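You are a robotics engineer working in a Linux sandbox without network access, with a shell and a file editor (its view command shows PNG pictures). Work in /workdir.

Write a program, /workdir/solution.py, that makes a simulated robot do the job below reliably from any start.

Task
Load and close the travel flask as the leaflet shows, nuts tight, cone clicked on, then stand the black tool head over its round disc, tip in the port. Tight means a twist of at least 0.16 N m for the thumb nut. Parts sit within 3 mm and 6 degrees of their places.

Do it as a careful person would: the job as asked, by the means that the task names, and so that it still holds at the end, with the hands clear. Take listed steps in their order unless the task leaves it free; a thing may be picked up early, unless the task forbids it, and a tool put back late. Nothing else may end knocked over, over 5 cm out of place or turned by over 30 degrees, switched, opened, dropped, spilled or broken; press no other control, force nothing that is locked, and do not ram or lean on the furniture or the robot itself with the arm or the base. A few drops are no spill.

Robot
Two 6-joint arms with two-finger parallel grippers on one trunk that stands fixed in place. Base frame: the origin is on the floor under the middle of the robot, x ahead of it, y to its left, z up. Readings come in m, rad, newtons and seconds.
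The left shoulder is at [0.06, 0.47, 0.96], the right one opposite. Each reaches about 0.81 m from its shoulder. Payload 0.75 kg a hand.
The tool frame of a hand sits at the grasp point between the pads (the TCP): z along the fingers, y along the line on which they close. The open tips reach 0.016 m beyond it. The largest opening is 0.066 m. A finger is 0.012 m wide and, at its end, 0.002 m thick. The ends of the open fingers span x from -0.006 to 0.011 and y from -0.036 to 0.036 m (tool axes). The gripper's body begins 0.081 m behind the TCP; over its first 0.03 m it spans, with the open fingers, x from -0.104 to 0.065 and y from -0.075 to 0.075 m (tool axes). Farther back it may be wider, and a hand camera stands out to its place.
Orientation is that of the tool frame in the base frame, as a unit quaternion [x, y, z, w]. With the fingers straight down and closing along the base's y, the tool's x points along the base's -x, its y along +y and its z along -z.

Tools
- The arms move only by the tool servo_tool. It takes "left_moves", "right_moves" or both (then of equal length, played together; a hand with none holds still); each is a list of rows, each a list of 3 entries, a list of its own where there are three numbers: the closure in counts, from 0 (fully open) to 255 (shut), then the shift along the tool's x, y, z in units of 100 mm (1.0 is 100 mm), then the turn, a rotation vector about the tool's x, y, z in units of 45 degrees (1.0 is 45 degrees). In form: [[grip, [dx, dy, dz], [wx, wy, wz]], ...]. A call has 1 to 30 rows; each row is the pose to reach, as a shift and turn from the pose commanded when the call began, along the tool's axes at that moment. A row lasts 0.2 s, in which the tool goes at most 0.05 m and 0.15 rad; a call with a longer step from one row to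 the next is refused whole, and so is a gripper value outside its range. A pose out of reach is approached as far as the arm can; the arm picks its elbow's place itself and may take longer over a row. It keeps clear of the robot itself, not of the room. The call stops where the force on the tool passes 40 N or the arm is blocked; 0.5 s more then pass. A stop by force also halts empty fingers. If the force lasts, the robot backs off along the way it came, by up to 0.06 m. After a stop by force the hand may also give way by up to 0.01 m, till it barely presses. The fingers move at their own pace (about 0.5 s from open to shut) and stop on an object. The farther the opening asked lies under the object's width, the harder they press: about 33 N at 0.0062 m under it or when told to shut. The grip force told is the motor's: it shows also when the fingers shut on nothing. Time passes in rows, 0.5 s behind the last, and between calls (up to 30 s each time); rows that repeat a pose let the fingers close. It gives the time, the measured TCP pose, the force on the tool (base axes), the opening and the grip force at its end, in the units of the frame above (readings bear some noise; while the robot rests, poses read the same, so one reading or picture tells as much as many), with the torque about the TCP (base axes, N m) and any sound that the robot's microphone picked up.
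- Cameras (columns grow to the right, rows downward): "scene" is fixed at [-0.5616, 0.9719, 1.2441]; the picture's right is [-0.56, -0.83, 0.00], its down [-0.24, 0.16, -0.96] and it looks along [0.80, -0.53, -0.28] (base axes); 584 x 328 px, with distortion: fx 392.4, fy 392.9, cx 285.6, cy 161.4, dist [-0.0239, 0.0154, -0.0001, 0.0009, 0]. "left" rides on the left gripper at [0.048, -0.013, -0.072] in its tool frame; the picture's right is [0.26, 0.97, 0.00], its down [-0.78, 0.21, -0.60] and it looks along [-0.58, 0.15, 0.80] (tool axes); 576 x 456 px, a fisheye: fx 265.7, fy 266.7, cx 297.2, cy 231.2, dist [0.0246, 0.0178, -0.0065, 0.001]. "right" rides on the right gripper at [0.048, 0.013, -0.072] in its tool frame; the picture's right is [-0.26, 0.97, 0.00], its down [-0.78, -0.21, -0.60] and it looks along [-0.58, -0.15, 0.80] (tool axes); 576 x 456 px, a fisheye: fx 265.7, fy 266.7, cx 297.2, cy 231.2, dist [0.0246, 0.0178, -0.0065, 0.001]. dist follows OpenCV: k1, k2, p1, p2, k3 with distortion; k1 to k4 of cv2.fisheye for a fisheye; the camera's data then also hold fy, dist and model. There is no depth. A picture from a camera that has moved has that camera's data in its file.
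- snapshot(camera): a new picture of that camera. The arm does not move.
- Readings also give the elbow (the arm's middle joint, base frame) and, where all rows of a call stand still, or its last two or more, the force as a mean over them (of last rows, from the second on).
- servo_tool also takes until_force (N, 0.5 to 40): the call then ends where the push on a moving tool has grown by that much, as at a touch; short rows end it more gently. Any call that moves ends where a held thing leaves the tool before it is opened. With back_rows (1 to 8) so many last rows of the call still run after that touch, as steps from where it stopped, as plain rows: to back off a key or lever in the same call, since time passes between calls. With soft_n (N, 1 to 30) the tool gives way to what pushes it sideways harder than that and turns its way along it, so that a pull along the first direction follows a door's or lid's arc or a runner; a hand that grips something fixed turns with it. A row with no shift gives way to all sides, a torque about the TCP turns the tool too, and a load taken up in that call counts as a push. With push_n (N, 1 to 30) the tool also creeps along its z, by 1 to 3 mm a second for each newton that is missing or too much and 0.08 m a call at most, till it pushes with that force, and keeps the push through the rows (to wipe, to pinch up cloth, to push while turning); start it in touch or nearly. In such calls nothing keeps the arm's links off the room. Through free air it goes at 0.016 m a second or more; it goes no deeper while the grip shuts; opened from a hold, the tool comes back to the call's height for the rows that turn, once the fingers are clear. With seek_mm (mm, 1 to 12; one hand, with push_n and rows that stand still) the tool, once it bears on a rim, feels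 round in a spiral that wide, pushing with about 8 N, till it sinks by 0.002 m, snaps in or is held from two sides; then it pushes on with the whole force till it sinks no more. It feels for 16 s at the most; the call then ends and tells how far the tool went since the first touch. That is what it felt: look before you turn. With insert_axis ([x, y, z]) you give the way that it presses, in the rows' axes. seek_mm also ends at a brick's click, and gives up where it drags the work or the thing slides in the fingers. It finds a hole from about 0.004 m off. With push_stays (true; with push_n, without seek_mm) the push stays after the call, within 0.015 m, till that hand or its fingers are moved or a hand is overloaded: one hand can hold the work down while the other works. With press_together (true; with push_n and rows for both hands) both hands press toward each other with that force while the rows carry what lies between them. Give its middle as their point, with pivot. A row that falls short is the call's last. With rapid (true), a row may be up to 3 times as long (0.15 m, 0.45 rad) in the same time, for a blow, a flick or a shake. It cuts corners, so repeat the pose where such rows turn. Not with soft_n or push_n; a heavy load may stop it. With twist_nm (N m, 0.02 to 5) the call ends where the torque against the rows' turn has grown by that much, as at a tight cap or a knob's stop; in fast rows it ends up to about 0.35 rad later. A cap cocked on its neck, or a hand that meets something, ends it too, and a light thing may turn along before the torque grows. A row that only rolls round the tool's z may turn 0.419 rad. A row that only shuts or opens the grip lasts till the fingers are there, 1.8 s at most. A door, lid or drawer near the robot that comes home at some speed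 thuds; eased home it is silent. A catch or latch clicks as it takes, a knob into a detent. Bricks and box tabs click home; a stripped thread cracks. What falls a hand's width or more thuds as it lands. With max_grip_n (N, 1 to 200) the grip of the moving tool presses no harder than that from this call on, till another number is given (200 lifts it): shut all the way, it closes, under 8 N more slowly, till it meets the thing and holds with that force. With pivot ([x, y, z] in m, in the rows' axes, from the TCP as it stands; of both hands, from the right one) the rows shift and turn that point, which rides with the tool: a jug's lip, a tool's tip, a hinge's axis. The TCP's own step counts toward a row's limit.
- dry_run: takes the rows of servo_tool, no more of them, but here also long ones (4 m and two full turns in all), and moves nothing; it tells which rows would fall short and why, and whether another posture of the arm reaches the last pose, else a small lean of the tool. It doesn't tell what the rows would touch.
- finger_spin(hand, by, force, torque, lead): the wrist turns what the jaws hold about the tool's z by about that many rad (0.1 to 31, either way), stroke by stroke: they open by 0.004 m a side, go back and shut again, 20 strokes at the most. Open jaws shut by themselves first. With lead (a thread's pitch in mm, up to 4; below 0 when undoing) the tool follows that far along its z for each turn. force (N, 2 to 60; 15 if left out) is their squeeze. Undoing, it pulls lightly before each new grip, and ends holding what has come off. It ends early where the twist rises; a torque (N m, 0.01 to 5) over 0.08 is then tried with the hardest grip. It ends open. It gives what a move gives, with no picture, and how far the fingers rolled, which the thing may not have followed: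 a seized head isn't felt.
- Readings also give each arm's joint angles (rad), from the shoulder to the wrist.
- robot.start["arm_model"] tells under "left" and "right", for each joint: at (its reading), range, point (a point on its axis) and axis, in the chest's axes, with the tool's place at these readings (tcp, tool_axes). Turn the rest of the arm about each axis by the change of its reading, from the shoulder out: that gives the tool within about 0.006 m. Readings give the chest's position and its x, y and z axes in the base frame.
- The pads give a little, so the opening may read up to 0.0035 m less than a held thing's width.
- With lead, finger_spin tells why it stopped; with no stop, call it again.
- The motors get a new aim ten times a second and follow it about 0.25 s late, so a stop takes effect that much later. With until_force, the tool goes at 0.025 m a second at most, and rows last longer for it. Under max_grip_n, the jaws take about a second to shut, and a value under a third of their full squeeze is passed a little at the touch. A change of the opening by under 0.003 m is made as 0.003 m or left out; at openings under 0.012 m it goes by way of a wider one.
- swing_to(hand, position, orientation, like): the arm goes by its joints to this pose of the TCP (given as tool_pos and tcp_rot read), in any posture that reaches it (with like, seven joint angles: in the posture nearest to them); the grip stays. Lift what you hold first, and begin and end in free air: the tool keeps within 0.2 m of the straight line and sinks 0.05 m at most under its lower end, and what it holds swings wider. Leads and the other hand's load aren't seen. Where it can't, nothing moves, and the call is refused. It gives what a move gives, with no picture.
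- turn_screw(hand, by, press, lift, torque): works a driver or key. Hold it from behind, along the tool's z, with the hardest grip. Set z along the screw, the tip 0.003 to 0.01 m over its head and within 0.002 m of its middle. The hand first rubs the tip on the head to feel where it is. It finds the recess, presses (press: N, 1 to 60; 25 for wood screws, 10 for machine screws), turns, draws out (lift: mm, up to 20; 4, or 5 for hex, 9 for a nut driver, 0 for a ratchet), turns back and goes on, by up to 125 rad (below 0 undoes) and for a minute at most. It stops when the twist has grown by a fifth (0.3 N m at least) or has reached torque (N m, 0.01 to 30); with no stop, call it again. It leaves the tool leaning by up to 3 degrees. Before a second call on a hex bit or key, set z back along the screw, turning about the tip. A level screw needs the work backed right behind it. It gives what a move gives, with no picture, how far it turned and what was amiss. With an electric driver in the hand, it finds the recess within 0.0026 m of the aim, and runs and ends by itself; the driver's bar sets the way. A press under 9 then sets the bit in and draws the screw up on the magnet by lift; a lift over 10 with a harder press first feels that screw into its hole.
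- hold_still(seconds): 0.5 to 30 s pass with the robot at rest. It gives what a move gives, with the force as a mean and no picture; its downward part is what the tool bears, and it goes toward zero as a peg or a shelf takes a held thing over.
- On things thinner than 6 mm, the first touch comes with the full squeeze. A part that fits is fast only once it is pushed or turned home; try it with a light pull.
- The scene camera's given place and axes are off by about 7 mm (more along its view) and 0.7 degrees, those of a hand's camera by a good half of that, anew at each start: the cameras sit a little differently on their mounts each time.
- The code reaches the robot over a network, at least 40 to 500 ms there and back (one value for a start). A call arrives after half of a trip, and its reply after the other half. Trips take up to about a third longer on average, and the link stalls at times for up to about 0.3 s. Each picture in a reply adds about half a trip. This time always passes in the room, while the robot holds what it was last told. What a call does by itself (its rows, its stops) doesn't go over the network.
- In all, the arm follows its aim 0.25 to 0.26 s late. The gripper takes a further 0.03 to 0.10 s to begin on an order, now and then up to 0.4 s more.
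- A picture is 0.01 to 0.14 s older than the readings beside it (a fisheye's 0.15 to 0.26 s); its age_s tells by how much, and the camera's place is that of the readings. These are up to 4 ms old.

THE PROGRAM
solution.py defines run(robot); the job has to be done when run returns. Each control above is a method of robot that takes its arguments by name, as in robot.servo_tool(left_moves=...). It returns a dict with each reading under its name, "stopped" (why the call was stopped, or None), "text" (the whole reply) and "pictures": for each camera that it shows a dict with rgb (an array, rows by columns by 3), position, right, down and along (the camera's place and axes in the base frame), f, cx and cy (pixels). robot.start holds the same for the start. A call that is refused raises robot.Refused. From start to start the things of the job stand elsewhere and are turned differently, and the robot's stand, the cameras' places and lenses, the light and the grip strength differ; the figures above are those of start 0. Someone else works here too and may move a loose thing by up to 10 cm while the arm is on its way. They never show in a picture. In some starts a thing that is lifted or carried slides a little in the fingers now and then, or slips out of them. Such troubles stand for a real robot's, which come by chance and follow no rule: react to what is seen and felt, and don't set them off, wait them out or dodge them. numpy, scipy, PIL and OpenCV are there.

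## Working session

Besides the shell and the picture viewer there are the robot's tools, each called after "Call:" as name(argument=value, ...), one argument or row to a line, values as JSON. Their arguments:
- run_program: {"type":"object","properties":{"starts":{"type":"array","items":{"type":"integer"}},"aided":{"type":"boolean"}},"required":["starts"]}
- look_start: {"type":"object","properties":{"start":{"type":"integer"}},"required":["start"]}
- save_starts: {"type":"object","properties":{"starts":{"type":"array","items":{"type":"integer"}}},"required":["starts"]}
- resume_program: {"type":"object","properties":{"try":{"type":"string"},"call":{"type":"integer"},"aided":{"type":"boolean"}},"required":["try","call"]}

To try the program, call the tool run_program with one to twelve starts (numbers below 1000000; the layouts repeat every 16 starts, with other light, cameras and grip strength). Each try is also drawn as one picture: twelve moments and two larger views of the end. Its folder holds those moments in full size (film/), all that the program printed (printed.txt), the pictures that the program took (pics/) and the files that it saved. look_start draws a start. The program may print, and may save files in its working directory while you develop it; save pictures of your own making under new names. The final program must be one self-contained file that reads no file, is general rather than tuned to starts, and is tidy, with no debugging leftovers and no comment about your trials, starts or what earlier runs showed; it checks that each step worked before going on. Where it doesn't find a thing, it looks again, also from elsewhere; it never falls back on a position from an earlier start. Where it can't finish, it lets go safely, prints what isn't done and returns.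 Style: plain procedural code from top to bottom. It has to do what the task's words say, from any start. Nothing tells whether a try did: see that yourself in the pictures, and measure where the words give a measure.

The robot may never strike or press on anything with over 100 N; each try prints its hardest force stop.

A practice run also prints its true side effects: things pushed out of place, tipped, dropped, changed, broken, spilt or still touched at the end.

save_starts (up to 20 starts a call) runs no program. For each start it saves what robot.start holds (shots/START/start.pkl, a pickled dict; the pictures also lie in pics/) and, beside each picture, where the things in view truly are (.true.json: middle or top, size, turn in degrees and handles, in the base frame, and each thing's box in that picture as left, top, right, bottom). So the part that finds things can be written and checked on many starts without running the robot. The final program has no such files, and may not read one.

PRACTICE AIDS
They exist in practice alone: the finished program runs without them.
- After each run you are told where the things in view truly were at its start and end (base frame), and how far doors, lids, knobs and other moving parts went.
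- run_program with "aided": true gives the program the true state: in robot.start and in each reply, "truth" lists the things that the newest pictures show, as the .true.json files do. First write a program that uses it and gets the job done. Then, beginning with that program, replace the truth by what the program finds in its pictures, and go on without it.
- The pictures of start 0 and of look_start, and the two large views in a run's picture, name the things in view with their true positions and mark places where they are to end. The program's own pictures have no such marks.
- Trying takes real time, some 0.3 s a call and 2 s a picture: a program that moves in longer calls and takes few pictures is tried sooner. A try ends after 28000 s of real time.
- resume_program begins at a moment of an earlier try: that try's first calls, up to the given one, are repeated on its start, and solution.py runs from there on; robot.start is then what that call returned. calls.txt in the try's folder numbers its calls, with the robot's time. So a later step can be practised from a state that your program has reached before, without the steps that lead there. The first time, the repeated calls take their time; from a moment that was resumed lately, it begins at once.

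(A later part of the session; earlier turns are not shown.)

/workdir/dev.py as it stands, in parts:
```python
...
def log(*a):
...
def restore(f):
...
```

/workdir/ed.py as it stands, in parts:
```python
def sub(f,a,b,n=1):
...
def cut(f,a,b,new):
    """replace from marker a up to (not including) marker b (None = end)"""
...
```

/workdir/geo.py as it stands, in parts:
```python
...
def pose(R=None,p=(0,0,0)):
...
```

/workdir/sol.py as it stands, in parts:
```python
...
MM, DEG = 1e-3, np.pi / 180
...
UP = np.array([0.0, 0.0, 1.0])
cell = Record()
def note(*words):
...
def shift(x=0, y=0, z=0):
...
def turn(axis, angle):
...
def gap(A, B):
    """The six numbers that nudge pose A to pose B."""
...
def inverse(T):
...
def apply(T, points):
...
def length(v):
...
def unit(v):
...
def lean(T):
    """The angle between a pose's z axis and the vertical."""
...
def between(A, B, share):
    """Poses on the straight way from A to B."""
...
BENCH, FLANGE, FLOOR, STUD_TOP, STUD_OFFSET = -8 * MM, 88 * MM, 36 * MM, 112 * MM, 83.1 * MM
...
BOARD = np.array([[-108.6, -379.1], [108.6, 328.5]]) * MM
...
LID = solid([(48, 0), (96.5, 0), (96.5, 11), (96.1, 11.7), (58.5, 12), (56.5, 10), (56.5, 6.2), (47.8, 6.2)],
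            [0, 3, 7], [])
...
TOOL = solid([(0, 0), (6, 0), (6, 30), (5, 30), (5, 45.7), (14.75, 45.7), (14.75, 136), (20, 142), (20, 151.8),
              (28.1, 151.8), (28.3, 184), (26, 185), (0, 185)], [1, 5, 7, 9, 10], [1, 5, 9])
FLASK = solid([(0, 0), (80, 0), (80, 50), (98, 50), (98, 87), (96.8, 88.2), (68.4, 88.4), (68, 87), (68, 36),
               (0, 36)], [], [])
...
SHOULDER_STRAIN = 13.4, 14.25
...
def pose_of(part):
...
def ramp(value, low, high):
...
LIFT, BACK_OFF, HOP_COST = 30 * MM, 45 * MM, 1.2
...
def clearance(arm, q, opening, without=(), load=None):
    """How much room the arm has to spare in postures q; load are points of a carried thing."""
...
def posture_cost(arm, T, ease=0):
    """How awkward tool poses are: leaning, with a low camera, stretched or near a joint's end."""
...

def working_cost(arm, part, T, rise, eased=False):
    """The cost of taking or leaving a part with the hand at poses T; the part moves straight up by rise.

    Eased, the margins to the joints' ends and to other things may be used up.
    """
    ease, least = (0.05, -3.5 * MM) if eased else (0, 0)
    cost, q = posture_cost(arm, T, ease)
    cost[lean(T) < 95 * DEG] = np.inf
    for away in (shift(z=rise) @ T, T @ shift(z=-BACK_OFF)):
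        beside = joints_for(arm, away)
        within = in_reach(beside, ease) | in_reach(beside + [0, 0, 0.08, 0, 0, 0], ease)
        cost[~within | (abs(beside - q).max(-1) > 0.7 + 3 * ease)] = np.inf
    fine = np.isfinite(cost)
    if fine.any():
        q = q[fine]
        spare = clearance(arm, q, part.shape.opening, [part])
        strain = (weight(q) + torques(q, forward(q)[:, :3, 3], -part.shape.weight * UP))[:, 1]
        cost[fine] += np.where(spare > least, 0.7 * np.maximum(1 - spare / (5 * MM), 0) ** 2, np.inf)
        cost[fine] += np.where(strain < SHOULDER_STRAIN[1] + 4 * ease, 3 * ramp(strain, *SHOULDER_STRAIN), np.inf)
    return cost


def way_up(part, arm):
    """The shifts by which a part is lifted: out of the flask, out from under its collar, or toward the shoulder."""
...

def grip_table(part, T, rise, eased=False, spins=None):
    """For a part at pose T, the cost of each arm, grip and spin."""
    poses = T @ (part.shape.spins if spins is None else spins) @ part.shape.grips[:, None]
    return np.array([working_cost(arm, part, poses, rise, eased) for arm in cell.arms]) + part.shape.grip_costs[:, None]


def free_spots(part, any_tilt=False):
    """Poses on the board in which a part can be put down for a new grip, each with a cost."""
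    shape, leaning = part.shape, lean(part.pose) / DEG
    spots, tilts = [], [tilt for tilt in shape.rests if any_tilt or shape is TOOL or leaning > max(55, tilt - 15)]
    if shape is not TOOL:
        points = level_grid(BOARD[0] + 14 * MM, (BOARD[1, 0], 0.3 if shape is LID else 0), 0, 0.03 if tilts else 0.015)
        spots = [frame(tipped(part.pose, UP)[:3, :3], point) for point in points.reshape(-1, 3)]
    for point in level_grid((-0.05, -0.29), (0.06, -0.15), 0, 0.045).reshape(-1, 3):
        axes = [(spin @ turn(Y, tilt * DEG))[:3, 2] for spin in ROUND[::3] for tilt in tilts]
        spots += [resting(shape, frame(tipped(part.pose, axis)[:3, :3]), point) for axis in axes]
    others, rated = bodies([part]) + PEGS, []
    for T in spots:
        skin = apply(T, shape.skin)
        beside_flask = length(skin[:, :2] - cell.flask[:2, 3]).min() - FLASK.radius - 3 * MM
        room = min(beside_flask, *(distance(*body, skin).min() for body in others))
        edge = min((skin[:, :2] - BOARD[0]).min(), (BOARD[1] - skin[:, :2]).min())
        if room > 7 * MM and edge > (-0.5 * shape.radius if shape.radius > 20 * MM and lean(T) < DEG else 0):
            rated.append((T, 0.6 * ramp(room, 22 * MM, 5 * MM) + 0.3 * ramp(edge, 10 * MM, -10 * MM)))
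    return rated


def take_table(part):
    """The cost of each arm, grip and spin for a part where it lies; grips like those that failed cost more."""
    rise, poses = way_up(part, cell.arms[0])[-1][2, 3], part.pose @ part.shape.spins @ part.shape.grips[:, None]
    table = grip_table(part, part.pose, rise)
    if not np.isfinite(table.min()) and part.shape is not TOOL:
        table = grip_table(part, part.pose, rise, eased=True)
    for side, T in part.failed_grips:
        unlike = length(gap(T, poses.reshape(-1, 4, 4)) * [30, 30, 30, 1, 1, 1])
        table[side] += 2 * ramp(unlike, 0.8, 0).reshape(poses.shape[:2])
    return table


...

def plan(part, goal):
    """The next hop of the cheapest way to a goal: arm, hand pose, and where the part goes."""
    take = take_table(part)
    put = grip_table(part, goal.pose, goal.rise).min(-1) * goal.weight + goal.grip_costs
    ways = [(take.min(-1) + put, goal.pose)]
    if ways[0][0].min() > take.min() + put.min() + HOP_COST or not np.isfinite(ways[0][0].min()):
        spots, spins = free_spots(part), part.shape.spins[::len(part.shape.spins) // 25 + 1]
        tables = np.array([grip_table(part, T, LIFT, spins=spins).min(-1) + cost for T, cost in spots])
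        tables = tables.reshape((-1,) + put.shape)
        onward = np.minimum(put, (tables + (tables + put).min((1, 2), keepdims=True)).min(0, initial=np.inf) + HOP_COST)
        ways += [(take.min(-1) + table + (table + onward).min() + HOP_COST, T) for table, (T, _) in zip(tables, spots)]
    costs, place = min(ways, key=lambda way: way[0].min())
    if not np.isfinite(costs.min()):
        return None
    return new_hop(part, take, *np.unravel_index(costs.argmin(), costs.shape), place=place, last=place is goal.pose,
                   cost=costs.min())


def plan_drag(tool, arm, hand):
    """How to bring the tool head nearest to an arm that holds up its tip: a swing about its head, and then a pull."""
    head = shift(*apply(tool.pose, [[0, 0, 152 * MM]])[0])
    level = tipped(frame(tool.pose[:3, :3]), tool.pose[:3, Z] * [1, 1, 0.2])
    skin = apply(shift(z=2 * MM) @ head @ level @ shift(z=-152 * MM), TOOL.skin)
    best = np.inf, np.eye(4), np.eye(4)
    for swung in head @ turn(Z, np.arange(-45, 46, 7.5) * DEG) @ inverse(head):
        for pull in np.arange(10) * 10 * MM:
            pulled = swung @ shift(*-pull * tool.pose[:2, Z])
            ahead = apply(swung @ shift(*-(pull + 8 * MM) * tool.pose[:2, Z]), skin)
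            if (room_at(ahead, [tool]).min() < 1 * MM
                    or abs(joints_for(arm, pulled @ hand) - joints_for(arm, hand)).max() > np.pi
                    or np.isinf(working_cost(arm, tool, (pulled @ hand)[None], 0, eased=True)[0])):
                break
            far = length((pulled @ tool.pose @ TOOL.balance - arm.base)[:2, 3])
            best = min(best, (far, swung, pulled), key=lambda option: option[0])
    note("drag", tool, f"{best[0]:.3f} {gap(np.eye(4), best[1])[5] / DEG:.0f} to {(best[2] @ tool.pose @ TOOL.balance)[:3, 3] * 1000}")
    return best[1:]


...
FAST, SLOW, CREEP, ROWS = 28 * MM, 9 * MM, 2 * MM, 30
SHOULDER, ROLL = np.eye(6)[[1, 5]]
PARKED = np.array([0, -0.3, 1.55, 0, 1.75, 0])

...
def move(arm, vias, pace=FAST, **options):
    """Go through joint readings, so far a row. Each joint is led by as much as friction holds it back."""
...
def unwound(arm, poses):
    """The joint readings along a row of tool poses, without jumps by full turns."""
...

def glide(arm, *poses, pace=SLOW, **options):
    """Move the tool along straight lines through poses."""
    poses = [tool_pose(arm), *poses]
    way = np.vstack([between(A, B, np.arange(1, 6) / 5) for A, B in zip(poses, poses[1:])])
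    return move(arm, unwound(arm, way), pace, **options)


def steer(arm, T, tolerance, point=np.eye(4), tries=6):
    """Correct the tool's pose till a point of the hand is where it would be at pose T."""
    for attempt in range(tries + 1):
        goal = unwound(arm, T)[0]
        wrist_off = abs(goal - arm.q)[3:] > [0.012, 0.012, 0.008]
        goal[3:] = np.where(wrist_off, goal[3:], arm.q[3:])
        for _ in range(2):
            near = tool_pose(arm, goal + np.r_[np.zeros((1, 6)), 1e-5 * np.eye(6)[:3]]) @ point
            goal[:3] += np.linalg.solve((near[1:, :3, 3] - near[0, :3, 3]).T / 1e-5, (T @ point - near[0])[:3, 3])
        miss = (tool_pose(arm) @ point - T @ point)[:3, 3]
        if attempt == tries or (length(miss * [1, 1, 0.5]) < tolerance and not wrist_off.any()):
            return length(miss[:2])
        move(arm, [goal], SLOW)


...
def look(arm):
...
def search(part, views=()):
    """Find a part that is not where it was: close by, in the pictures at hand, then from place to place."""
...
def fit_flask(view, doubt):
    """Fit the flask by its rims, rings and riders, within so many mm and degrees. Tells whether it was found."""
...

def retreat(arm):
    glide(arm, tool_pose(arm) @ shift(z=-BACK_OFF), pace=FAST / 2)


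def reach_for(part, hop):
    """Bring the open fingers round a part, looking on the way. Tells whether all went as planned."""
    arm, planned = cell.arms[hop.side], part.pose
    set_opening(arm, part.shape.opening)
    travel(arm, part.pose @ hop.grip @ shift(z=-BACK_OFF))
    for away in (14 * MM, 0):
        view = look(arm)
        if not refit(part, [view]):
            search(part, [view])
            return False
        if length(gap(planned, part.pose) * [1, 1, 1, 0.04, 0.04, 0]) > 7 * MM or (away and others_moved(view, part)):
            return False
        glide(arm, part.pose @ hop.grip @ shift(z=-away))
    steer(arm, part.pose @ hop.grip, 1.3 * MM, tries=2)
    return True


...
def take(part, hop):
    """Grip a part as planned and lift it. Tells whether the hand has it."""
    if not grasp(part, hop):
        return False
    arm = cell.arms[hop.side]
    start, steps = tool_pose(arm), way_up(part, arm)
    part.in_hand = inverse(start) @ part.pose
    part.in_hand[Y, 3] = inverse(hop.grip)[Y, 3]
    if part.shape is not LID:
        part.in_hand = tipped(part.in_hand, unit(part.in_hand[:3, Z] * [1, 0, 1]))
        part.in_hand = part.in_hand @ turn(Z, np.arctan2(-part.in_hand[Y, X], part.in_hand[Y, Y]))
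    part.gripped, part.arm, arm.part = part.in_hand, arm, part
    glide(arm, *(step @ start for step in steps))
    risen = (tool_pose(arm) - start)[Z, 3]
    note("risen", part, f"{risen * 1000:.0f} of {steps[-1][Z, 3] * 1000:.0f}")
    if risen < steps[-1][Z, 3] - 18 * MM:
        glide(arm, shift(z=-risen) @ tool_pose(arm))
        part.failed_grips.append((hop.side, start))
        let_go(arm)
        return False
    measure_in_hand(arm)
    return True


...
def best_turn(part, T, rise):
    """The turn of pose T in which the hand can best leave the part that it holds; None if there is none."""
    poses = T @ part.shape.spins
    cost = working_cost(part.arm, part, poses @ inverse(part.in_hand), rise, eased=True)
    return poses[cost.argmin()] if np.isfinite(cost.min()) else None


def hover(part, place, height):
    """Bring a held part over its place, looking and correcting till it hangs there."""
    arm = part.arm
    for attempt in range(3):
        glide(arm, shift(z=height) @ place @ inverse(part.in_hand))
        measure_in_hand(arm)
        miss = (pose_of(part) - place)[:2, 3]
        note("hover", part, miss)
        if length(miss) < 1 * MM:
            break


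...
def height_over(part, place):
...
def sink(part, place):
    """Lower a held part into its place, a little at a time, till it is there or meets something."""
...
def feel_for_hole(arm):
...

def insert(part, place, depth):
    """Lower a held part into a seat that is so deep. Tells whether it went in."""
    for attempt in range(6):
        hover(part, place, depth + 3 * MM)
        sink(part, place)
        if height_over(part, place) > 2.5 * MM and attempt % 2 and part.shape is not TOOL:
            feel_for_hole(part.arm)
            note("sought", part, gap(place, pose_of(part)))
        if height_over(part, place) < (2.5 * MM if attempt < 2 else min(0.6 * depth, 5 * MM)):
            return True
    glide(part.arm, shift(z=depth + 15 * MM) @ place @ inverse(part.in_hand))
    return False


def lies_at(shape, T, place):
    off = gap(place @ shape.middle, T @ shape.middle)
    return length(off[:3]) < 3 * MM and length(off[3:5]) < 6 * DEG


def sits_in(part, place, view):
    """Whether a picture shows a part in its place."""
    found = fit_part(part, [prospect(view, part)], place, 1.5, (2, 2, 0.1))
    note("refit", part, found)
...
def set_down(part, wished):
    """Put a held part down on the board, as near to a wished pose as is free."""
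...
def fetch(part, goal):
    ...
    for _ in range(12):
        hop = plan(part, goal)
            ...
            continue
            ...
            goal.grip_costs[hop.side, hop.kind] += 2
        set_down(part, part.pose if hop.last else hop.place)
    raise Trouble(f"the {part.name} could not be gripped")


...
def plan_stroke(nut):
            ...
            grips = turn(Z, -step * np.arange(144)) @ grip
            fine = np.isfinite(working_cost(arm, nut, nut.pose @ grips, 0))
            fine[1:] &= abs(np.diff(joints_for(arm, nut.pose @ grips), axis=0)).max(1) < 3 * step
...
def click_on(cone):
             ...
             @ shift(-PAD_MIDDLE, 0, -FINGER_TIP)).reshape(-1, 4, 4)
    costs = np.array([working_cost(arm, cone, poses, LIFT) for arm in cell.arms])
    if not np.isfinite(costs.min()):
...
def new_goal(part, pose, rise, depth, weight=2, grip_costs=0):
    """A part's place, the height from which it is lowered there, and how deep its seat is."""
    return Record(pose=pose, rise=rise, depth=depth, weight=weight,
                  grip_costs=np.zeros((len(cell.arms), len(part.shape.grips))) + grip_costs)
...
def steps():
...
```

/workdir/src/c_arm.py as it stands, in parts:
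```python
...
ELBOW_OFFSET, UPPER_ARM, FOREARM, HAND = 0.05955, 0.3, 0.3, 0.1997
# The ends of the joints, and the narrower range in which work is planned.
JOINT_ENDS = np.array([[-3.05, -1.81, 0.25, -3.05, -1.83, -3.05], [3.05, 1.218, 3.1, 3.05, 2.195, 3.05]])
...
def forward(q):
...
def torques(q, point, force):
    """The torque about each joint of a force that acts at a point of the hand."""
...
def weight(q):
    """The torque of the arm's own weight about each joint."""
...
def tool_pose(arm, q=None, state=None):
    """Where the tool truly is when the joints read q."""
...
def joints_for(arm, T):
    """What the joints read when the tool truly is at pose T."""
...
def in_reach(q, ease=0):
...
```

```bash
cd /workdir; cat src/d_vision.py src/e_parts.py; cat ed.py build.py
```

```text
# ---------------------------------------------------------------- pictures

def new_view(arm, picture):
    rgb = np.asarray(picture["rgb"])
    return Record(arm=arm, q=arm.q, opening=arm.opening, rgb=rgb, camera=camera_pose(arm),
                  image=cv2.GaussianBlur(np.sqrt(rgb.astype(np.float32) / 255), (0, 0), 0.7),
                  focal=np.array([picture["f"], picture["fy"]]), centre=np.array([picture["cx"], picture["cy"]]),
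                  lens=np.r_[picture["dist"][::-1], 1], free=np.ones(rgb.shape[:2], np.uint8))


def project(view, points):
    """The pixels at which points appear in a fisheye picture."""
    local = (points - view.camera[:3, 3]) @ view.camera[:3, :3]
    off = length(local[..., :2]) + 1e-12
    angle = np.minimum(np.arctan2(off, local[..., 2]), 1.6)
    return local[..., :2] * (angle * np.polyval(view.lens, angle ** 2) / off)[..., None] * view.focal + view.centre


def sample(image, pixels):
    """An image's values at a table of pixels; 0 outside it."""
    table = np.atleast_2d(pixels[..., 0]), np.atleast_2d(pixels[..., 1])
    values = cv2.remap(image, *(t.astype(np.float32) for t in table), cv2.INTER_LINEAR)
    return values.reshape(pixels.shape[:-1] + image.shape[2:])


def mask_fingers(view):
    """Mark the pixels that show the room: within the lens' circle and not behind a finger."""
    free = np.zeros_like(view.free)
    cv2.circle(free, (round(view.centre[0]), round(view.centre[1])), round(1.12 * view.focal[0]), 1, -1)
    free[:3] = free[round(view.centre[1] + 0.55 * view.focal[1]):] = free[:, :3] = free[:, -3:] = 0
    tool = view.camera @ inverse(view.arm.mount @ nudge(view.arm.state[MOUNT]))
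    for finger in project(view, apply(tool, finger_points(view.opening, FINGER_SEEN))):
        for a, b in zip(finger, finger[1:]):
            cv2.fillConvexPoly(free, cv2.convexHull(np.round(np.r_[a, b]).astype(np.int32)), 0)
    view.free = cv2.erode(free, np.ones((5, 5), np.uint8))


def bodies(without=()):
    """Shape and pose of the flask and of all parts whose places are known."""
    return [(shape, cell.flask @ T) for shape, T in FIXTURES] + [
        (part.shape, pose_of(part)) for part in cell.parts
        if part.pose is not None and not any(part is other for other in without)]


def pose_of(part):
    return tool_pose(part.arm) @ part.in_hand if part.arm else part.pose


def visible(view, points, screens):
    seen = sample(view.free, project(view, points)) > 0
    for shape, T in screens:
        seen[seen] = ~screened(shape, T, view.camera[:3, 3], points[seen])
    return seen


def edge_strengths(view, curve, pivot, cover, dark_side):
    """Scan the picture across a curve.

    Returns the strength of the edges at half-pixel steps, and how far each point of the curve
    moves along its scan when the pivot is nudged.
    """
    points = curve[:, :3]
    pixels = project(view, points)
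    along = unit(project(view, points + 1e-4 * curve[:, 3:]) - pixels)
    across = along[:, ::-1] * [1, -1]
    pull = np.stack([((project(view, points + 1e-4 * axis) - pixels) * across).sum(1) for axis in np.eye(3)], 1) / 1e-4
    slope = np.c_[pull @ pivot[:3, :3], np.cross(points - pivot[:3, 3], pull) @ pivot[:3, :3]]
    scan = pixels[:, None] + across[:, None] * (np.arange(-2 * cover, 2 * cover + 1) / 2)[:, None]
    shade = sum(sample(view.image, scan + k * along[:, None]) for k in (-1, 0, 1)) / 3
    change = np.gradient(shade, 0.5, axis=1)
    strength = np.maximum(change.sum(2), 0) / np.sqrt(3) if dark_side else length(change)
    return strength * sample(view.free, scan), slope


def search_step(strength, slope, start, covariance, rng):
    """The nudge that lays the most points on edges, by ever narrower random sampling."""
    cover = strength.shape[1] // 2
    merit = (strength / (strength + 0.025)).astype(np.float32)
    rows, stiffness = np.arange(len(merit)), np.linalg.inv(covariance)
    mean, scatter = np.zeros(6), covariance
    for _ in range(7):
        blur = np.clip(0.45 * np.sqrt(((slope @ scatter) * slope).sum(1).mean()), 1.5, 9)
        steps = mean + rng.standard_normal((1000, 6)) @ np.linalg.cholesky(scatter).T
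        columns = np.clip(steps @ (2 * slope.T) + cover + 0.5, 0, 2 * cover).astype(int)
        score = cv2.GaussianBlur(merit, (0, 1), blur)[rows, columns].mean(1)
        score -= 0.002 * (((start + steps) @ stiffness) * (start + steps)).sum(1)
        best = steps[np.argsort(-score)[:35]]
        mean, scatter = best.mean(0), 1.4 * np.cov(best.T) + 1e-6 * covariance
    return mean


def nearest_edges(strength, window):
    """For each scan the offset, in pixels, and the strength of the best edge near its middle."""
    offsets = (np.arange(strength.shape[1]) - strength.shape[1] // 2) / 2
    before, middle, after = strength[:, :-2], strength[:, 1:-1], strength[:, 2:]
    peaks = middle * (middle >= before) * (middle > after)
    best = np.arange(len(peaks)), np.argmax(peaks * np.exp(-0.5 * (offsets[1:-1] / window) ** 2), 1)
    a, b, c = before[best], middle[best], after[best]
    return offsets[1:-1][best[1]] + 0.5 * np.clip(0.5 * (a - c) / (a - 2 * b + c - 1e-9), -1, 1), peaks[best]


def fit(edges, views, guess, covariance, dark_side=False, seed=0):
    """Move a body from a guessed pose till its edges lie on edges in the pictures.

    edges(T, view) gives the curve that the body shows at pose T. The result tells the pose, how
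    firmly the pictures fix it, how many points were in view and what share of them found an edge.
    With a seed the search begins at a random pose round the guess.
    """
    rng, stiffness = np.random.default_rng(seed), np.linalg.inv(covariance)
    T = guess @ nudge(rng.multivariate_normal(np.zeros(6), covariance) * 0.8 * (seed > 0))
    result = Record(pose=guess, firmness=np.zeros((6, 6)), count=0, support=0.0)
    for search, window in ((1, 0), (0.12, 0), (0, 2), (0, 1.3), (0, 1), (0, 1)):
        curves = [(view, edges(T, view)) for view in views]
        scans = [edge_strengths(view, curve, T, 50 if search else 4, dark_side) for view, curve in curves if len(curve)]
        if sum(len(slope) for _, slope in scans) < 12:
            return result
        strength, slope = (np.vstack(column) for column in zip(*scans))
        if search:
            few = slice(None, None, len(slope) // 260 + 1)
            T = T @ nudge(search_step(strength[few], slope[few], gap(guess, T) * search ** 0.5, covariance * search, rng))
            continue
        offset, peak = nearest_edges(strength, window)
        sharp, step = np.clip(peak / 0.008 - 0.7, 0, 1), np.zeros(6)
        for _ in range(4):
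            trust = sharp / (1 + ((offset - slope @ step) / window) ** 2) ** 2
            firmness = slope.T @ (slope * trust[:, None])
            step = np.linalg.solve(firmness + stiffness, slope.T @ (trust * offset) - stiffness @ gap(guess, T))
        T = T @ nudge(step)
    return Record(pose=T, firmness=firmness, count=len(slope), support=trust.mean())


def learn(arm, predict, measured, firmness):
    """Kalman update of an arm's state from a fitted camera pose; predict maps states to that pose."""
    for _ in range(3):
        now = predict(arm.state)
        slope = gap(now, predict(arm.state + 1e-5 * np.eye(30))).T / 1e-5
        covariance = slope @ arm.doubt @ slope.T
        gain = arm.doubt @ slope.T @ np.linalg.inv(covariance)
        arm.state = arm.state + gain @ gap(now, measured)
    left = np.linalg.inv(np.linalg.inv(covariance) + firmness)
    arm.doubt = arm.doubt - gain @ (covariance - left) @ gain.T


def calibrate_mount(arm, views):
    """Find how the camera sits on the hand from the outlines of the fingers."""
    for view in views:
        view.camera = arm.mount
    found = fit(lambda T, view: apply_to_curve(T @ inverse(arm.mount), finger_edges(view.opening)),
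                views, arm.mount, np.diag(DOUBT[MOUNT] ** 2), dark_side=True)
    if found.support < 0.5:
        return False
    learn(arm, lambda state: arm.mount @ nudge(state[..., MOUNT]), arm.mount @ inverse(found.pose) @ arm.mount,
          found.firmness * 4)
    return True


(X0, Y0), (X1, Y1) = BOARD
BOARD_EDGES = np.vstack([line((X0, Y0, 0), (X0, Y1, 0), 110), line((X1, Y0, 0), (X1, Y1, 0), 110),
                         line((X0, Y0, 0), (X1, Y0, 0), 40), line((X0, Y1, 0), (X1, Y1, 0), 40)])
FLASK_RIMS = np.vstack([circle(96.8 * MM, 88.3 * MM, 130), circle(68.4 * MM, 88.9 * MM, 60)])


def flask_edges(eye):
    """The edges of the flask and of the parts seated on it that face the eye."""
    riders = bodies([part for part in cell.parts if not part.seated])[1:]
    return np.vstack([apply_to_curve(cell.flask, FLASK_RIMS)] + [outline(*body, eye) for body in riders])


def landmarks(eye):
    """The edges by which the hands find their places; the flask's only while it is sure to stand still."""
    return np.vstack([BOARD_EDGES, flask_edges(eye)]) if cell.flask_still else BOARD_EDGES


def localise(view):
    """Find the camera's pose from the edges of board and flask, and let the arm learn from it."""
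    arm = view.arm
    if arm.looked_from is not None:
        kept = np.ones(30)
        kept[LOCAL] = np.exp(-length((view.q - arm.looked_from) * [4, 4, 4, 2, 2, 1]) - 0.05)
        arm.state = arm.state * kept
        arm.doubt = arm.doubt * np.outer(kept, kept) + np.diag((1 - kept ** 2) * DOUBT ** 2)
    arm.looked_from = view.q
    view.camera = guess = camera_pose(arm, view.q)
    mask_fingers(view)
    slope = gap(guess, camera_pose(arm, view.q, arm.state + 1e-5 * np.eye(30))).T / 1e-5
    screens, marks = bodies(), landmarks(guess[:3, 3])

    def edges(T, view):
        moved = apply_to_curve(T @ inverse(guess), marks)
        seen = Record(**{**vars(view), "camera": guess @ inverse(T) @ guess})
        return moved[visible(seen, marks[:, :3], screens)]

    covariance = slope @ arm.doubt @ slope.T
    found = fit(edges, [view], guess, covariance)
    unsure = covariance[:3, :3].trace() > (5 * MM) ** 2
    for seed in range(1, 16 if unsure else 5 if found.support < 0.55 else 1):
        found = max(found, fit(edges, [view], guess, covariance, seed=seed), key=lambda each: each.support)
    view.support = found.support
    view.localised = found.support > 0.4 and found.count > 30
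    if view.localised:
        learn(arm, lambda state: camera_pose(arm, view.q, state), guess @ inverse(found.pose) @ guess, found.firmness)
        view.camera = camera_pose(arm, view.q)
    return view.localised


def level_grid(low, high, z, step):
    x, y = np.meshgrid(np.arange(low[0], high[0], step), np.arange(low[1], high[1], step), indexing="ij")
    return np.stack([x, y, np.full_like(x, z)], -1)


def ring_response(image, radius, step):
    """For each cell of a top view, how much of a circle round it runs along edges."""
    dx, dy = (cv2.Sobel(image, cv2.CV_32F, *order) / 8 for order in ((0, 1), (1, 0)))
    power = (dx ** 2 + dy ** 2).sum(2)
    scale = np.sqrt(power) / (np.sqrt(power) + 0.03) / (power + 1e-9)
    half = int(radius / step) + 4
    x, y = np.mgrid[-half:half + 1, -half:half + 1] * step
    band = np.exp(-0.5 * ((np.hypot(x, y) - radius) / (0.6 * step + 0.015 * radius)) ** 2)
    band, angle = band / band.sum(), 2 * np.arctan2(y, x)
    return (cv2.filter2D((dx ** 2 - dy ** 2).sum(2) * scale, -1, band * np.cos(angle))
            + cv2.filter2D(2 * (dx * dy).sum(2) * scale, -1, band * np.sin(angle)))


def spot_flask(view):
    """The point on the board under what looks most like the flask's two rims."""
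    step = 2 * MM
    grid = level_grid((0.15, -0.4), (0.8, 0.6), BOARD_HEIGHT + FLANGE, step)
    image = sample(view.image, project(view, grid))
    response = np.minimum(ring_response(image, 68 * MM, step), ring_response(image, 97 * MM, step))
    return grid[np.unravel_index(response.argmax(), response.shape)] - FLANGE * UP
# ---------------------------------------------------------------- finding the parts

HUES = {"teal": (186, 22, 0.3), "purple": (266, 22, 0.25), "orange": (23, 16, 0.4), "brass": (42, 14, 0.25)}


def ramp(value, low, high):
    return np.clip((value - low) / (high - low), 0, 1)


def balance_colours(view):
    """Keep hue, saturation and brightness of a picture, judged against the grey-blue of the board."""
    points = level_grid(BOARD[0] + 8 * MM, BOARD[1] - 8 * MM, 0, 15 * MM).reshape(-1, 3)
    points = points[visible(view, points, bodies())]
    if len(points) > 25:
        view.arm.board_colour = np.median(sample(view.rgb, project(view, points)), 0)
    balanced = cv2.GaussianBlur(view.rgb, (3, 3), 0) * [0.84, 0.91, 1.0] / view.arm.board_colour
    view.hsv = cv2.cvtColor(balanced.astype(np.float32), cv2.COLOR_RGB2HSV)
    view.glare = view.rgb.min(2) > 245


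def likeness(view, colour):
    """How much each pixel looks like a part's colour."""
    hue, saturation, value = cv2.split(view.hsv)
    white = np.maximum(ramp(value, 1.03, 1.2), view.glare) * ramp(saturation, 0.32, 0.22)
    if colour == "white":
        return white
    if colour == "black":
        return ramp(value, 0.72, 0.58) * ramp(saturation, 0.33, 0.22)
    middle, width, least = HUES[colour]
    tinted = ramp(abs(hue - middle), 1.3 * width, 0.7 * width) * ramp(saturation, 0.6 * least, least)
    return np.maximum(tinted, 0.7 * white) if colour == "brass" else tinted


def silhouette(view, shape, T):
    mask = np.zeros_like(view.free)
    rims = [project(view, apply(T, circle(r, z, 32)[:, :3])) for r, z in shape.profile]
    for a, b, (_, rise) in zip(rims, rims[1:], np.diff(shape.profile, axis=0)):
        if rise > 0:
            cv2.fillConvexPoly(mask, cv2.convexHull(np.round(np.r_[a, b] * 16).astype(np.int32)), 1, shift=4)
    return mask


def prospect(view, part):
    """A view readied for one part: where its colour shows, and which pixels other things take up."""
    others = bodies([part])
    free = view.free.copy()
    for shape, T in others[len(FIXTURES):] + others[:1]:
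        if part.pose is None or not screened(shape, T, pose_of(part)[:3, 3] * 2 - view.camera[:3, 3],
                                             view.camera[None, :3, 3]).any():
            free &= 1 - silhouette(view, shape, T)
    return Record(**vars(view), like=likeness(view, part.colour), open=free, others=others)


def colour_match(view, shape, T):
    """The shares of the part's colour within its silhouette and just outside it, and the pixels seen."""
    inside = silhouette(view, shape, T)
    reach = 2 * int(4 * MM * view.focal[0] / length((T @ shape.middle)[:3, 3] - view.camera[:3, 3])) + 3
    around = (cv2.dilate(inside, np.ones((reach, reach), np.uint8)) - inside) & view.open
    if shape.bare:
        bare = np.zeros_like(inside)
        cv2.fillPoly(bare, [np.round(project(view, apply(T, circle(*shape.bare, 24)[:, :3]))).astype(np.int32)], 1)
        inside, around = inside & (1 - bare), around | bare & view.open
    eye, skin = view.camera[:3, 3], apply(T, shape.skin)
    skin += 5 * MM * unit(eye - skin)
    for other in view.others:
        hidden = skin[screened(*other, eye, skin)]
        if len(hidden):
            cv2.fillConvexPoly(inside, cv2.convexHull(project(view, hidden).astype(np.int32)), 0)
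    inside &= view.free
    return cv2.mean(view.like, inside)[0], cv2.mean(view.like, around)[0], inside.sum()


def fit_part(part, views, guess, shifts, turns, seed=0):
    """Fit a part to pictures from a guess that is good to so many mm and degrees, and rate the fit."""
    shape, back = part.shape, inverse(part.shape.middle)

    def edges(T, view):
        curve = outline(shape, T @ back, view.camera[:3, 3])
        return curve[visible(view, curve[:, :3], view.others)]

    found = fit(edges, views, guess @ shape.middle, spread(shifts, turns), seed=seed)
    found.pose = found.pose @ back
    inside, around, areas = np.array([colour_match(view, shape, found.pose) for view in views]).T
    found.filled, found.colour = [inside, inside - around] @ areas / (areas.sum() + 1)
    found.score = found.support + found.colour
    return found


def best_fit(part, views, guesses, shifts, turns):
    """The best of the fits from several guesses; all but the first begin somewhat off their guess."""
    return max((fit_part(part, views, guess, shifts, turns, seed) for seed, guess in enumerate(guesses)),
               key=lambda found: found.score)


def postures(part):
    """The ways in which a part may lie, each a turn of its upright pose, with their odds."""
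    for tilt, headings, odds in part.shape.postures:
        for heading in np.arange(headings) * 2 * np.pi / headings:
            yield turn(Z, heading) @ turn(Y, tilt * DEG) @ turn(Z, -heading), odds


def resting(shape, posture, point):
    """The pose of a body that rests in a posture with its middle over a point."""
    T = shift(point[0], point[1]) @ posture @ inverse(shape.middle)
    skin = apply(T, shape.skin)
    return shift(z=(ground(skin) - skin[:, 2]).max()) @ T


def likely_poses(part, views, low, high):
    """Poses, best first, at which a part's footprint covers a patch of its colour."""
    step, shape = 2 * MM, part.shape
    grid = level_grid(low, high, min(0.7 * shape.height, 16 * MM), step)
    pixels = [project(view, grid) for view in views]
    weights = [sample(view.open, at) / length(grid - view.camera[:3, 3]) ** 4 for view, at in zip(views, pixels)]
    colour = sum(sample(view.like, at) * w for view, at, w in zip(views, pixels, weights)) / (sum(weights) + 1)
    half = int(1.5 * shape.size / step) + 2
    column = level_grid([-half * step] * 2, [(half + 0.5) * step] * 2, 0, step)
    found = []
    for posture, odds in postures(part):
        T = posture @ inverse(shape.middle)
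        inside = np.any([distance(shape, T, column + z * UP) <= 0 for z in (-12 * MM, -4 * MM, 0, 4 * MM)], 0)
        around = cv2.dilate(inside.astype(np.uint8), np.ones((11, 11), np.uint8)) > cv2.dilate(
            inside.astype(np.uint8), np.ones((3, 3), np.uint8))
        response = cv2.filter2D(colour, -1, inside / inside.sum() - 0.8 * around / around.sum(),
                                borderType=cv2.BORDER_CONSTANT)
        for _ in range(3):
            at = np.unravel_index(response.argmax(), response.shape)
            if response[at] > 0.12:
                found.append((response[at] * odds, resting(shape, posture, grid[at]), odds))
            response[length(grid - grid[at]) < 1.3 * shape.radius] = 0
    return [guess[1:] for guess in sorted(found, key=lambda guess: -guess[0])]


def best_views(views, shape, T, count):
    """The views that show most of a body, and nearest."""
    skin = apply(T, shape.skin[::3])
    worth = np.array([visible(view, skin, view.others).mean() ** 2 / length(skin.mean(0) - view.camera[:3, 3])
                      for view in views])
    return [views[i] for i in np.argsort(-worth)[:count] if worth[i] >= 0.4 * worth.max()]


def detect(part, views, low=BENCH_TOP[0], high=BENCH_TOP[1]):
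    """Search pictures for a loose part within a rectangle; the best fit, or None."""
    views, best = [prospect(view, part) for view in views], None
    for guess, odds in likely_poses(part, views, low, high)[:part.shape.tries]:
        found = fit_part(part, best_views(views, part.shape, guess, 3), guess, 5, (part.shape.wobble,) * 2 + (0.1,))
        afloat = abs(room_at(apply(found.pose, part.shape.skin), [part]).min())
        found.score -= 0.3 * ramp(afloat, 2 * MM, 12 * MM) + 0.15 * (1 - odds)
        if best is None or found.score > best.score:
            best = found
    if best and part.shape is LID:
        best.pose = turn_lid(views, best.pose)
    return best
def sub(f,a,b,n=1):
    f=f if '.' in f else [g for g in __import__('glob').glob('/workdir/src/*.py') if g.split('/')[-1].startswith(f)][0]
    s=open(f).read(); assert a in s,(f,a); open(f,'w').write(s.replace(a,b,n))
def cut(f,a,b,new):
    """replace from marker a up to (not including) marker b (None = end)"""
    f=f if '.' in f else [g for g in __import__('glob').glob('/workdir/src/*.py') if g.split('/')[-1].startswith(f)][0]
    s=open(f).read(); i=s.index(a); j=s.index(b,i+1) if b else len(s); open(f,'w').write(s[:i]+new+s[j:])
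import glob
open('/workdir/sol.py','w').write('\n\n'.join(open(f).read().rstrip('\n')+'\n' for f in sorted(glob.glob('/workdir/src/*.py'))))
```

```bash
cd /workdir; cp -r src src_029
cat > e1.py <<'E'
from ed import *
cut('f','def working_cost','def grip_table','''def working_cost(arm, part, T, lift=np.eye(4), eased=False):
    """The cost of taking or leaving a part with the hand at poses T; lift shifts the part clear of its place.

    Eased, the margins to the joints' ends and to other things may be used up.
    """
    ease, least = (0.05, -3.5 * MM) if eased else (0, 0)
    cost, q = posture_cost(arm, T, ease)
    cost[lean(T) < 95 * DEG] = np.inf
    aways = [joints_for(arm, away) for away in (lift @ T, T @ shift(z=-BACK_OFF))]
    for away in aways:
        within = in_reach(away, ease) | in_reach(away + 0.08 * ELBOW, ease)
        cost[~within | (abs(away - q).max(-1) > 0.7 + 3 * ease)] = np.inf
    spare = np.where(np.isfinite(cost), np.inf, -np.inf)
    for posture, allowance in zip([q, *aways], (0, 2 * MM, 2 * MM)):
        fine = spare > least
        if fine.any():
            spare[fine] = np.minimum(spare[fine], clearance(arm, posture[fine], part.shape.opening, [part]) + allowance)
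    strain = (weight(q) + torques(q, forward(q)[..., :3, 3], -part.shape.weight * UP)) @ SHOULDER
    cost += 0.7 * np.clip(1 - spare / (5 * MM), 0, 2) ** 2 + 3 * ramp(strain, *SHOULDER_STRAIN)
    return np.where((spare > least) & (strain < SHOULDER_STRAIN[1] + 4 * ease), cost, np.inf)


def ways_up(part, arm):
    """The ways to lift a part, the best first, each a list of shifts.

    They lead out of the flask, out from under its collar or, with the heavy tool head, first toward the shoulder.
    """
    skin = apply(inverse(cell.flask) @ part.pose, part.shape.skin)
    out, low, middle = length(skin[:, :2]).min(), skin[:, Z].min(), part.pose @ part.shape.balance
    beyond_board = min(middle[X, 3] - BOARD[1, X] - 30 * MM, 45 * MM)
    asides = [np.eye(4)]
    if low > FLOOR / 2:
        return [[shift(z=max(FLANGE + 10 * MM - low, LIFT))]]
    if out < FLASK.radius + 5 * MM:
        asides = [shift(*unit((middle - cell.flask)[:2, 3]) * (FLASK.radius + 8 * MM - out), 4 * MM)]
    elif part.shape is TOOL and beyond_board > 0:
        pull = unit((arm.base - middle)[:2, 3]) * beyond_board
        asides = [shift(*turn(Z, angle * DEG)[:2, :2] @ pull * share, 12 * MM)
                  for share in (1, 0.7, 0.4, 0) for angle in (0, 20, -20, 40, -40)]
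    return [[aside, shift(z=LIFT) @ aside] for aside in asides]


''')
sub('f','''def grip_table(part, T, rise, eased=False, spins=None):''','''def grip_table(part, T, lift, eased=False, spins=None):''')
sub('f','working_cost(arm, part, poses, rise, eased)','working_cost(arm, part, poses, lift, eased)')
sub('f','''0.3 if shape is LID else 0), 0, 0.03 if tilts else 0.015)''','''0.3 if shape is LID else 0), 0, step)''')
sub('f','''    if shape is not TOOL:
        points = level_grid''','''    if shape is not TOOL:
        step = 30 * MM if tilts and not any_tilt else 15 * MM
        points = level_grid''')
sub('f','''    rise, poses = way_up(part, cell.arms[0])[-1][2, 3], part.pose @ part.shape.spins @ part.shape.grips[:, None]
    table = grip_table(part, part.pose, rise)''','''    lift, poses = ways_up(part, cell.arms[0])[-1][-1], part.pose @ part.shape.spins @ part.shape.grips[:, None]
    table = grip_table(part, part.pose, lift)''')
sub('f','grip_table(part, part.pose, rise, eased=True)','grip_table(part, part.pose, lift, eased=True)')
cut('f','def plan(part','    costs, place = min(ways','''def plan(part, goal):
    """The next hop of the cheapest way to a goal: arm, hand pose, and where the part goes.

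    Each hop that has been made raises the cost of another, and more so of one to the same spot.
    """
    take, hop_cost = take_table(part), HOP_COST * (1 + len(goal.stops) ** 2 / 4)
    put = grip_table(part, goal.pose, shift(z=goal.rise)).min(-1) * goal.weight + goal.grip_costs
    ways = [(take.min(-1) + put, goal.pose)]
    if ways[0][0].min() > take.min() + put.min() + hop_cost or not np.isfinite(ways[0][0].min()):
        spots, spins = free_spots(part), part.shape.spins[::len(part.shape.spins) // 25 + 1]
        tables = np.array([grip_table(part, T, shift(z=LIFT), spins=spins).min(-1) + cost
                           + sum(length((T - stop)[:3, 2:] @ [0.03, 1]) < 10 * MM for stop in goal.stops)
                           for T, cost in spots]).reshape((-1,) + put.shape)
        onward = np.minimum(put, (tables + (tables + put).min((1, 2), keepdims=True)).min(0, initial=np.inf) + hop_cost)
        ways += [(take.min(-1) + table + (table + onward).min() + hop_cost, T) for table, (T, _) in zip(tables, spots)]
''')
sub('f','(pulled @ hand)[None], 0, eased=True)','(pulled @ hand)[None], eased=True)')
sub('g','SHOULDER, ROLL = np.eye(6)[[1, 5]]\n','')
sub('c','# The ends of the joints','SHOULDER, ELBOW, ROLL = np.eye(6)[[1, 2, 5]]\n# The ends of the joints')
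cut('g','def glide(','def steer','''def straight(arm, poses):
    """The joint readings along straight lines from where the tool is through poses."""
    poses = [tool_pose(arm), *poses]
    return unwound(arm, np.vstack([between(A, B, np.arange(1, 6) / 5) for A, B in zip(poses, poses[1:])]))


def glide(arm, *poses, pace=SLOW):
    move(arm, straight(arm, poses), pace)


def roomiest(arm, ways):
    """Of some ways, each a list of tool poses, the first one that leaves the arm room; or else the least tight."""
    spare = [clearance(arm, straight(arm, way), arm.opening, [arm.part]).min() for way in ways]
    return ways[np.argmax(np.minimum(spare, 1 * MM) - np.linspace(0, 2 * MM, len(ways)))]


''')
cut('i','def retreat','def reach_for','''def retreat(arm):
    """Draw a hand back along its fingers, or more steeply if something is in the way."""
    tool = tool_pose(arm)
    ways = [[shift(*BACK_OFF * unit(steep * UP - tool[:3, Z])) @ tool] for steep in (0, 0.5, 1.5, 10)]
    way = roomiest(arm, ways)
    if way is not ways[0]: note("route", None, "steep retreat")
    glide(arm, *way, pace=FAST / 2)


''')
sub('i','start, steps = tool_pose(arm), way_up(part, arm)','start, ways = tool_pose(arm), ways_up(part, arm)')
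cut('i','    glide(arm, *(step @ start for step in steps))','        part.failed_grips.append((hop.side, start))','''    way = roomiest(arm, [[step @ start for step in way] for way in ways])
    glide(arm, *way)
    note("risen", part, f"{(tool_pose(arm) - start)[Z, 3] * 1000:.0f} of {(way[-1] - start)[:3, 3] * 1000}")
    if (way[-1] - tool_pose(arm))[Z, 3] > 18 * MM:
        glide(arm, shift(z=(start - tool_pose(arm))[Z, 3]) @ tool_pose(arm))
''')
sub('i','poses @ inverse(part.in_hand), rise, eased=True)','poses @ inverse(part.in_hand), shift(z=rise), eased=True)')
sub('i','''        set_down(part, part.pose if hop.last else hop.place)
''','''        set_down(part, part.pose if hop.last else hop.place)
        goal.stops.append(part.pose)
''')
sub('k','return Record(pose=pose, rise=rise, depth=depth, weight=weight,','return Record(pose=pose, rise=rise, depth=depth, weight=weight, stops=[],')
sub('j','nut.pose @ grips, 0))','nut.pose @ grips))')
sub('j','working_cost(arm, cone, poses, LIFT)','working_cost(arm, cone, poses, shift(z=LIFT))')
cut('i','def insert','def lies_at','''def insert(part, place, depth):
    """Lower a held part into a seat that is so deep. Gives the seat's pose, or None if the part does not go in."""
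    arm, on_flask = part.arm, inverse(cell.flask) @ place
    for attempt in range(6):
        hover(part, place, depth + 3 * MM)
        sink(part, place)
        if height_over(part, place) > 2.5 * MM and attempt % 2 and part.shape is not TOOL:
            feel_for_hole(arm)
            note("sought", part, gap(place, pose_of(part)))
        if height_over(part, place) < (2.5 * MM if attempt < 2 else min(0.6 * depth, 5 * MM)):
            return place
        if attempt % 2:
            glide(arm, shift(z=depth + 15 * MM) @ place @ inverse(part.in_hand))
            cell.flask_still = False
            cell.flask_still = fit_flask(look(arm), 10)
            place = cell.flask @ on_flask
            if not cell.flask_still:
                break
    return None


''')
sub('k','''            arm = part.arm
            if not insert(part, place, goal.depth):
                set_down(part, part.pose)
                cell.flask_still = False
                continue''','''            arm, place = part.arm, insert(part, place, goal.depth)
            if place is None:
                set_down(part, part.pose)
                cell.flask_still = False
                continue''')
E
python3 e1.py; python3 build.py; python3 lint.py; ls runs/029_start64/ck runs/029_start77/ck
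```

```text
unused local words in note
unused local attempt in hover
long 205 124
long 536 122
long 974 123
runs/029_start64/ck:
0.pkl
117.pkl
170.pkl
199.pkl
230.pkl
37.pkl
373.pkl
503.pkl
528.pkl
563.pkl
696.pkl

runs/029_start77/ck:
0.pkl
126.pkl
178.pkl
206.pkl
37.pkl
70.pkl
```

```bash
cd /workdir; python3 - <<'E'
from ed import *
sub('i','for attempt in range(3):\n        glide(arm, shift(z=height)','for _ in range(3):\n        glide(arm, shift(z=height)')
E
python3 build.py; cat > t26.py <<'E'
from dev import *
import glob,re,sys
class Stop(Exception): pass
def fetch(part,goal):
    t=time.process_time(); h=sol.plan(part,goal)
    s=f'{part.name[:6]} '+('none' if h is None else f'{h.side}{"T" if h.last else "F"} {h.cost:.2f} {180-lean(part.pose@h.grip)/DEG:.0f}')+f' {time.process_time()-t:.0f}s'
    if h and part.shape is TOOL:
        arm=cell.arms[h.side]; start=part.pose@h.grip; arm.q=joints_for(arm,start); arm.opening=.0295; arm.part=part
        ways=[[st@start for st in w] for w in ways_up(part,arm)]; w=roomiest(arm,ways); s+=f' way {[i for i,x in enumerate(ways) if x is w]} clr {clearance(arm,straight(arm,w),.03,[part]).min()*1e3:.1f}'
    raise Stop(s)
sol.fetch=fetch; sol.follow_flask=lambda:None
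for d in sorted(glob.glob('runs/029*'))[int(sys.argv[1])::2]:
    L=open(d+'/log.txt').read(); o=[]
    for f in sorted(glob.glob(d+'/ck/*.pkl'),key=lambda f:int(f.split('/')[-1][:-4]))[1:]:
        restore(f)
        if cell.done>10: continue
        n=f.split('/')[-1][:-4]; m=re.search(r'\[%s \d+s\] plan .*? (\d) last (\w)\w+ cost (\S+).* lean (\d+)'%n,L)
        _,step,*a=sol.steps()[cell.done]
        try: step(*a)
        except Stop as e: o.append(str(e)+(' (%s%s %s %s)'%m.groups() if m else ''))
    print(d[-2:],' | '.join(o),flush=True)
E
export OMP_NUM_THREADS=1; (python3 t26.py 0 > /tmp/a0 2>&1 &  python3 t26.py 1 > /tmp/a1 2>&1; wait); cat /tmp/a0 /tmp/a1
```

```text
50 teal p 1F 3.31 8 4s (1F 3.31 8) | purple 1F 3.65 9 6s (1F 3.65 9) | orange 1F 3.45 8 11s (1F 3.45 8) | lid 0T 0.84 0 0s (0T 0.84 0) | first  1F 6.00 5 16s (1F 6.00 5) | second 1T 4.52 23 0s (1T 4.52 23) | disc 1T 2.68 37 6s (1T 2.68 37) | cone 0T 2.29 37 19s (0T 2.29 37) | tool h none 1s
65 teal p 1T 1.15 6 0s (1T 1.15 6) | purple 1T 1.32 16 10s (1T 1.32 16) | orange 1T 1.32 31 13s (1T 1.32 31) | lid 0T 0.76 0 0s (0T 0.76 0) | first  1F 2.09 5 22s (1F 2.09 5) | second 1T 3.65 17 0s (1T 3.65 17) | disc 1T 0.93 31 0s (1T 0.93 31) | cone 0T 1.19 24 0s (0T 1.19 24) | tool h 1F 4.05 32 1s way [0] clr 9.0 (1F 4.05 32)
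69 teal p 0T 0.23 17 0s (0T 0.23 17) | purple 1F 2.29 0 9s (1F 2.29 0) | orange 1F 2.39 11 13s (1F 2.39 11) | lid 0T 0.72 0 0s (0T 0.72 0) | first  1F 2.27 5 21s (1F 2.27 5) | second 1F 3.48 4 9s (1F 3.48 4) | disc 0T 0.54 24 0s (0T 0.54 24) | cone 0T 0.66 1 0s (0T 0.66 1) | tool h 0T 5.93 46 0s way [8] clr 1.4 (0T 5.93 46)
71 teal p 1F 3.04 0 9s (1F 3.04 0) | purple 1T 1.78 37 10s (1T 1.78 37) | orange 1T 2.50 24 11s (1T 2.50 24) | lid 0T 0.82 0 0s (0T 0.82 0) | first  1F 2.30 7 18s (1F 2.30 7) | second 1T 4.07 21 0s (1T 4.07 21) | disc 1T 1.38 37 8s (1T 1.38 37) | cone 0T 1.97 31 25s (0T 1.97 31) | tool h 1F 7.00 46 1s way [0] clr 6.3 (1F 7.00 46)
75 teal p 0T 1.35 36 5s (0T 1.35 36) | purple 1F 2.12 1 6s (1F 2.12 1) | orange 1F 2.12 0 12s (1F 2.12 0) | lid 0T 0.74 0 0s (0T 0.74 0) | first  1F 1.57 2 21s (1F 1.57 2) | second 1F 1.59 5 23s (1F 1.59 5) | disc 0T 0.51 25 0s (0T 0.51 25) | cone 0T 0.61 10 0s (0T 0.61 10) | tool h none 1s
78 teal p 1F 2.54 7 6s (1F 2.54 7) | purple 1F 2.70 24 6s (1F 2.70 24) | orange 1F 2.64 24 11s (1F 2.64 24) | lid 0T 0.71 0 0s (0T 0.71 0) | first  1F 2.56 23 17s (1F 2.56 23) | second 0T 1.84 42 16s (0T 1.35 42) | disc 0T 1.11 31 0s (0T 1.11 31) | cone 0T 0.46 1 0s (0T 0.46 1) | tool h none 1s
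64 teal p 0T 1.20 38 0s (0T 1.20 38) | purple 1F 2.61 23 8s (1F 2.61 23) | orange 0T 1.71 38 13s (0T 1.71 38) | lid 0T 0.74 0 0s (0T 0.74 0) | first  1F 2.32 4 20s (1F 2.32 4) | second 1F 3.80 19 9s (1F 3.80 19) | disc 0T 0.50 24 0s (0T 0.50 24) | cone 0T 0.61 0 0s (0T 0.61 0) | tool h 0T 6.01 40 0s way [3] clr 6.2 (0T 6.01 40)
67 teal p 0T 1.23 36 0s (0T 1.23 36) | purple 1F 2.64 28 8s (1F 2.64 28) | orange 1F 1.74 1 13s (1F 1.74 1) | lid 0T 0.71 0 0s (0T 0.71 0) | first  1F 1.54 6 22s (1F 1.54 6) | second 1F 1.94 14 23s (1F 1.94 14) | disc 0T 0.48 16 0s (0T 0.48 16) | cone 0T 0.55 1 0s (0T 0.55 1) | tool h 0T 6.62 34 0s way [1] clr 1.0 (0T 6.62 34)
70 teal p 0T 0.53 24 0s (0T 0.53 24) | purple 1F 1.44 9 9s (1F 1.44 9) | orange 1F 1.28 8 15s (1F 1.28 8) | lid 0T 0.81 0 0s (0T 0.81 0) | first  1F 1.49 6 23s (1F 1.49 6) | second 1F 1.44 1 25s (1F 1.44 1) | disc 0T 0.85 16 0s (0T 0.85 16) | cone 0T 0.39 1 0s (0T 0.39 1) | tool h 0T 6.22 48 0s way [3] clr 3.5 (0T 6.22 48)
73 teal p 0T 1.29 37 6s (0T 1.29 37) | purple 1F 2.16 16 8s (1F 2.16 16) | orange 1F 2.14 15 13s (1F 2.14 15) | lid 0T 0.68 0 0s (0T 0.68 0) | first  1F 1.46 5 23s (1F 1.46 5) | second 1F 1.43 0 23s (1F 1.43 0) | disc 0T 0.50 24 0s (0T 0.50 24) | cone 0T 0.67 0 0s (0T 0.67 0) | tool h 0T 6.18 39 0s way [3] clr 6.2 (0T 6.18 39)
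77 teal p 0T 2.03 36 5s (0T 2.03 36) | purple 1F 2.29 16 5s (1F 2.29 16) | orange 1F 2.27 16 11s (1F 2.27 16) | lid 0T 0.76 0 0s (0T 0.76 0) | first  1F 1.83 21 20s (1F 1.83 21)
79 teal p 0T 1.35 38 6s (0T 1.35 38) | purple 1F 2.02 24 7s (1F 2.02 24) | orange 1F 1.98 24 11s (1F 1.98 24) | lid 0T 0.85 0 0s (0T 0.85 0) | first  1F 1.81 13 17s (1F 1.81 13) | second 1F 1.87 20 18s (1F 1.87 20) | disc 0T 1.00 32 0s (0T 1.00 32) | cone 0T 0.38 1 0s (0T 0.38 1) | tool h none 1s
```

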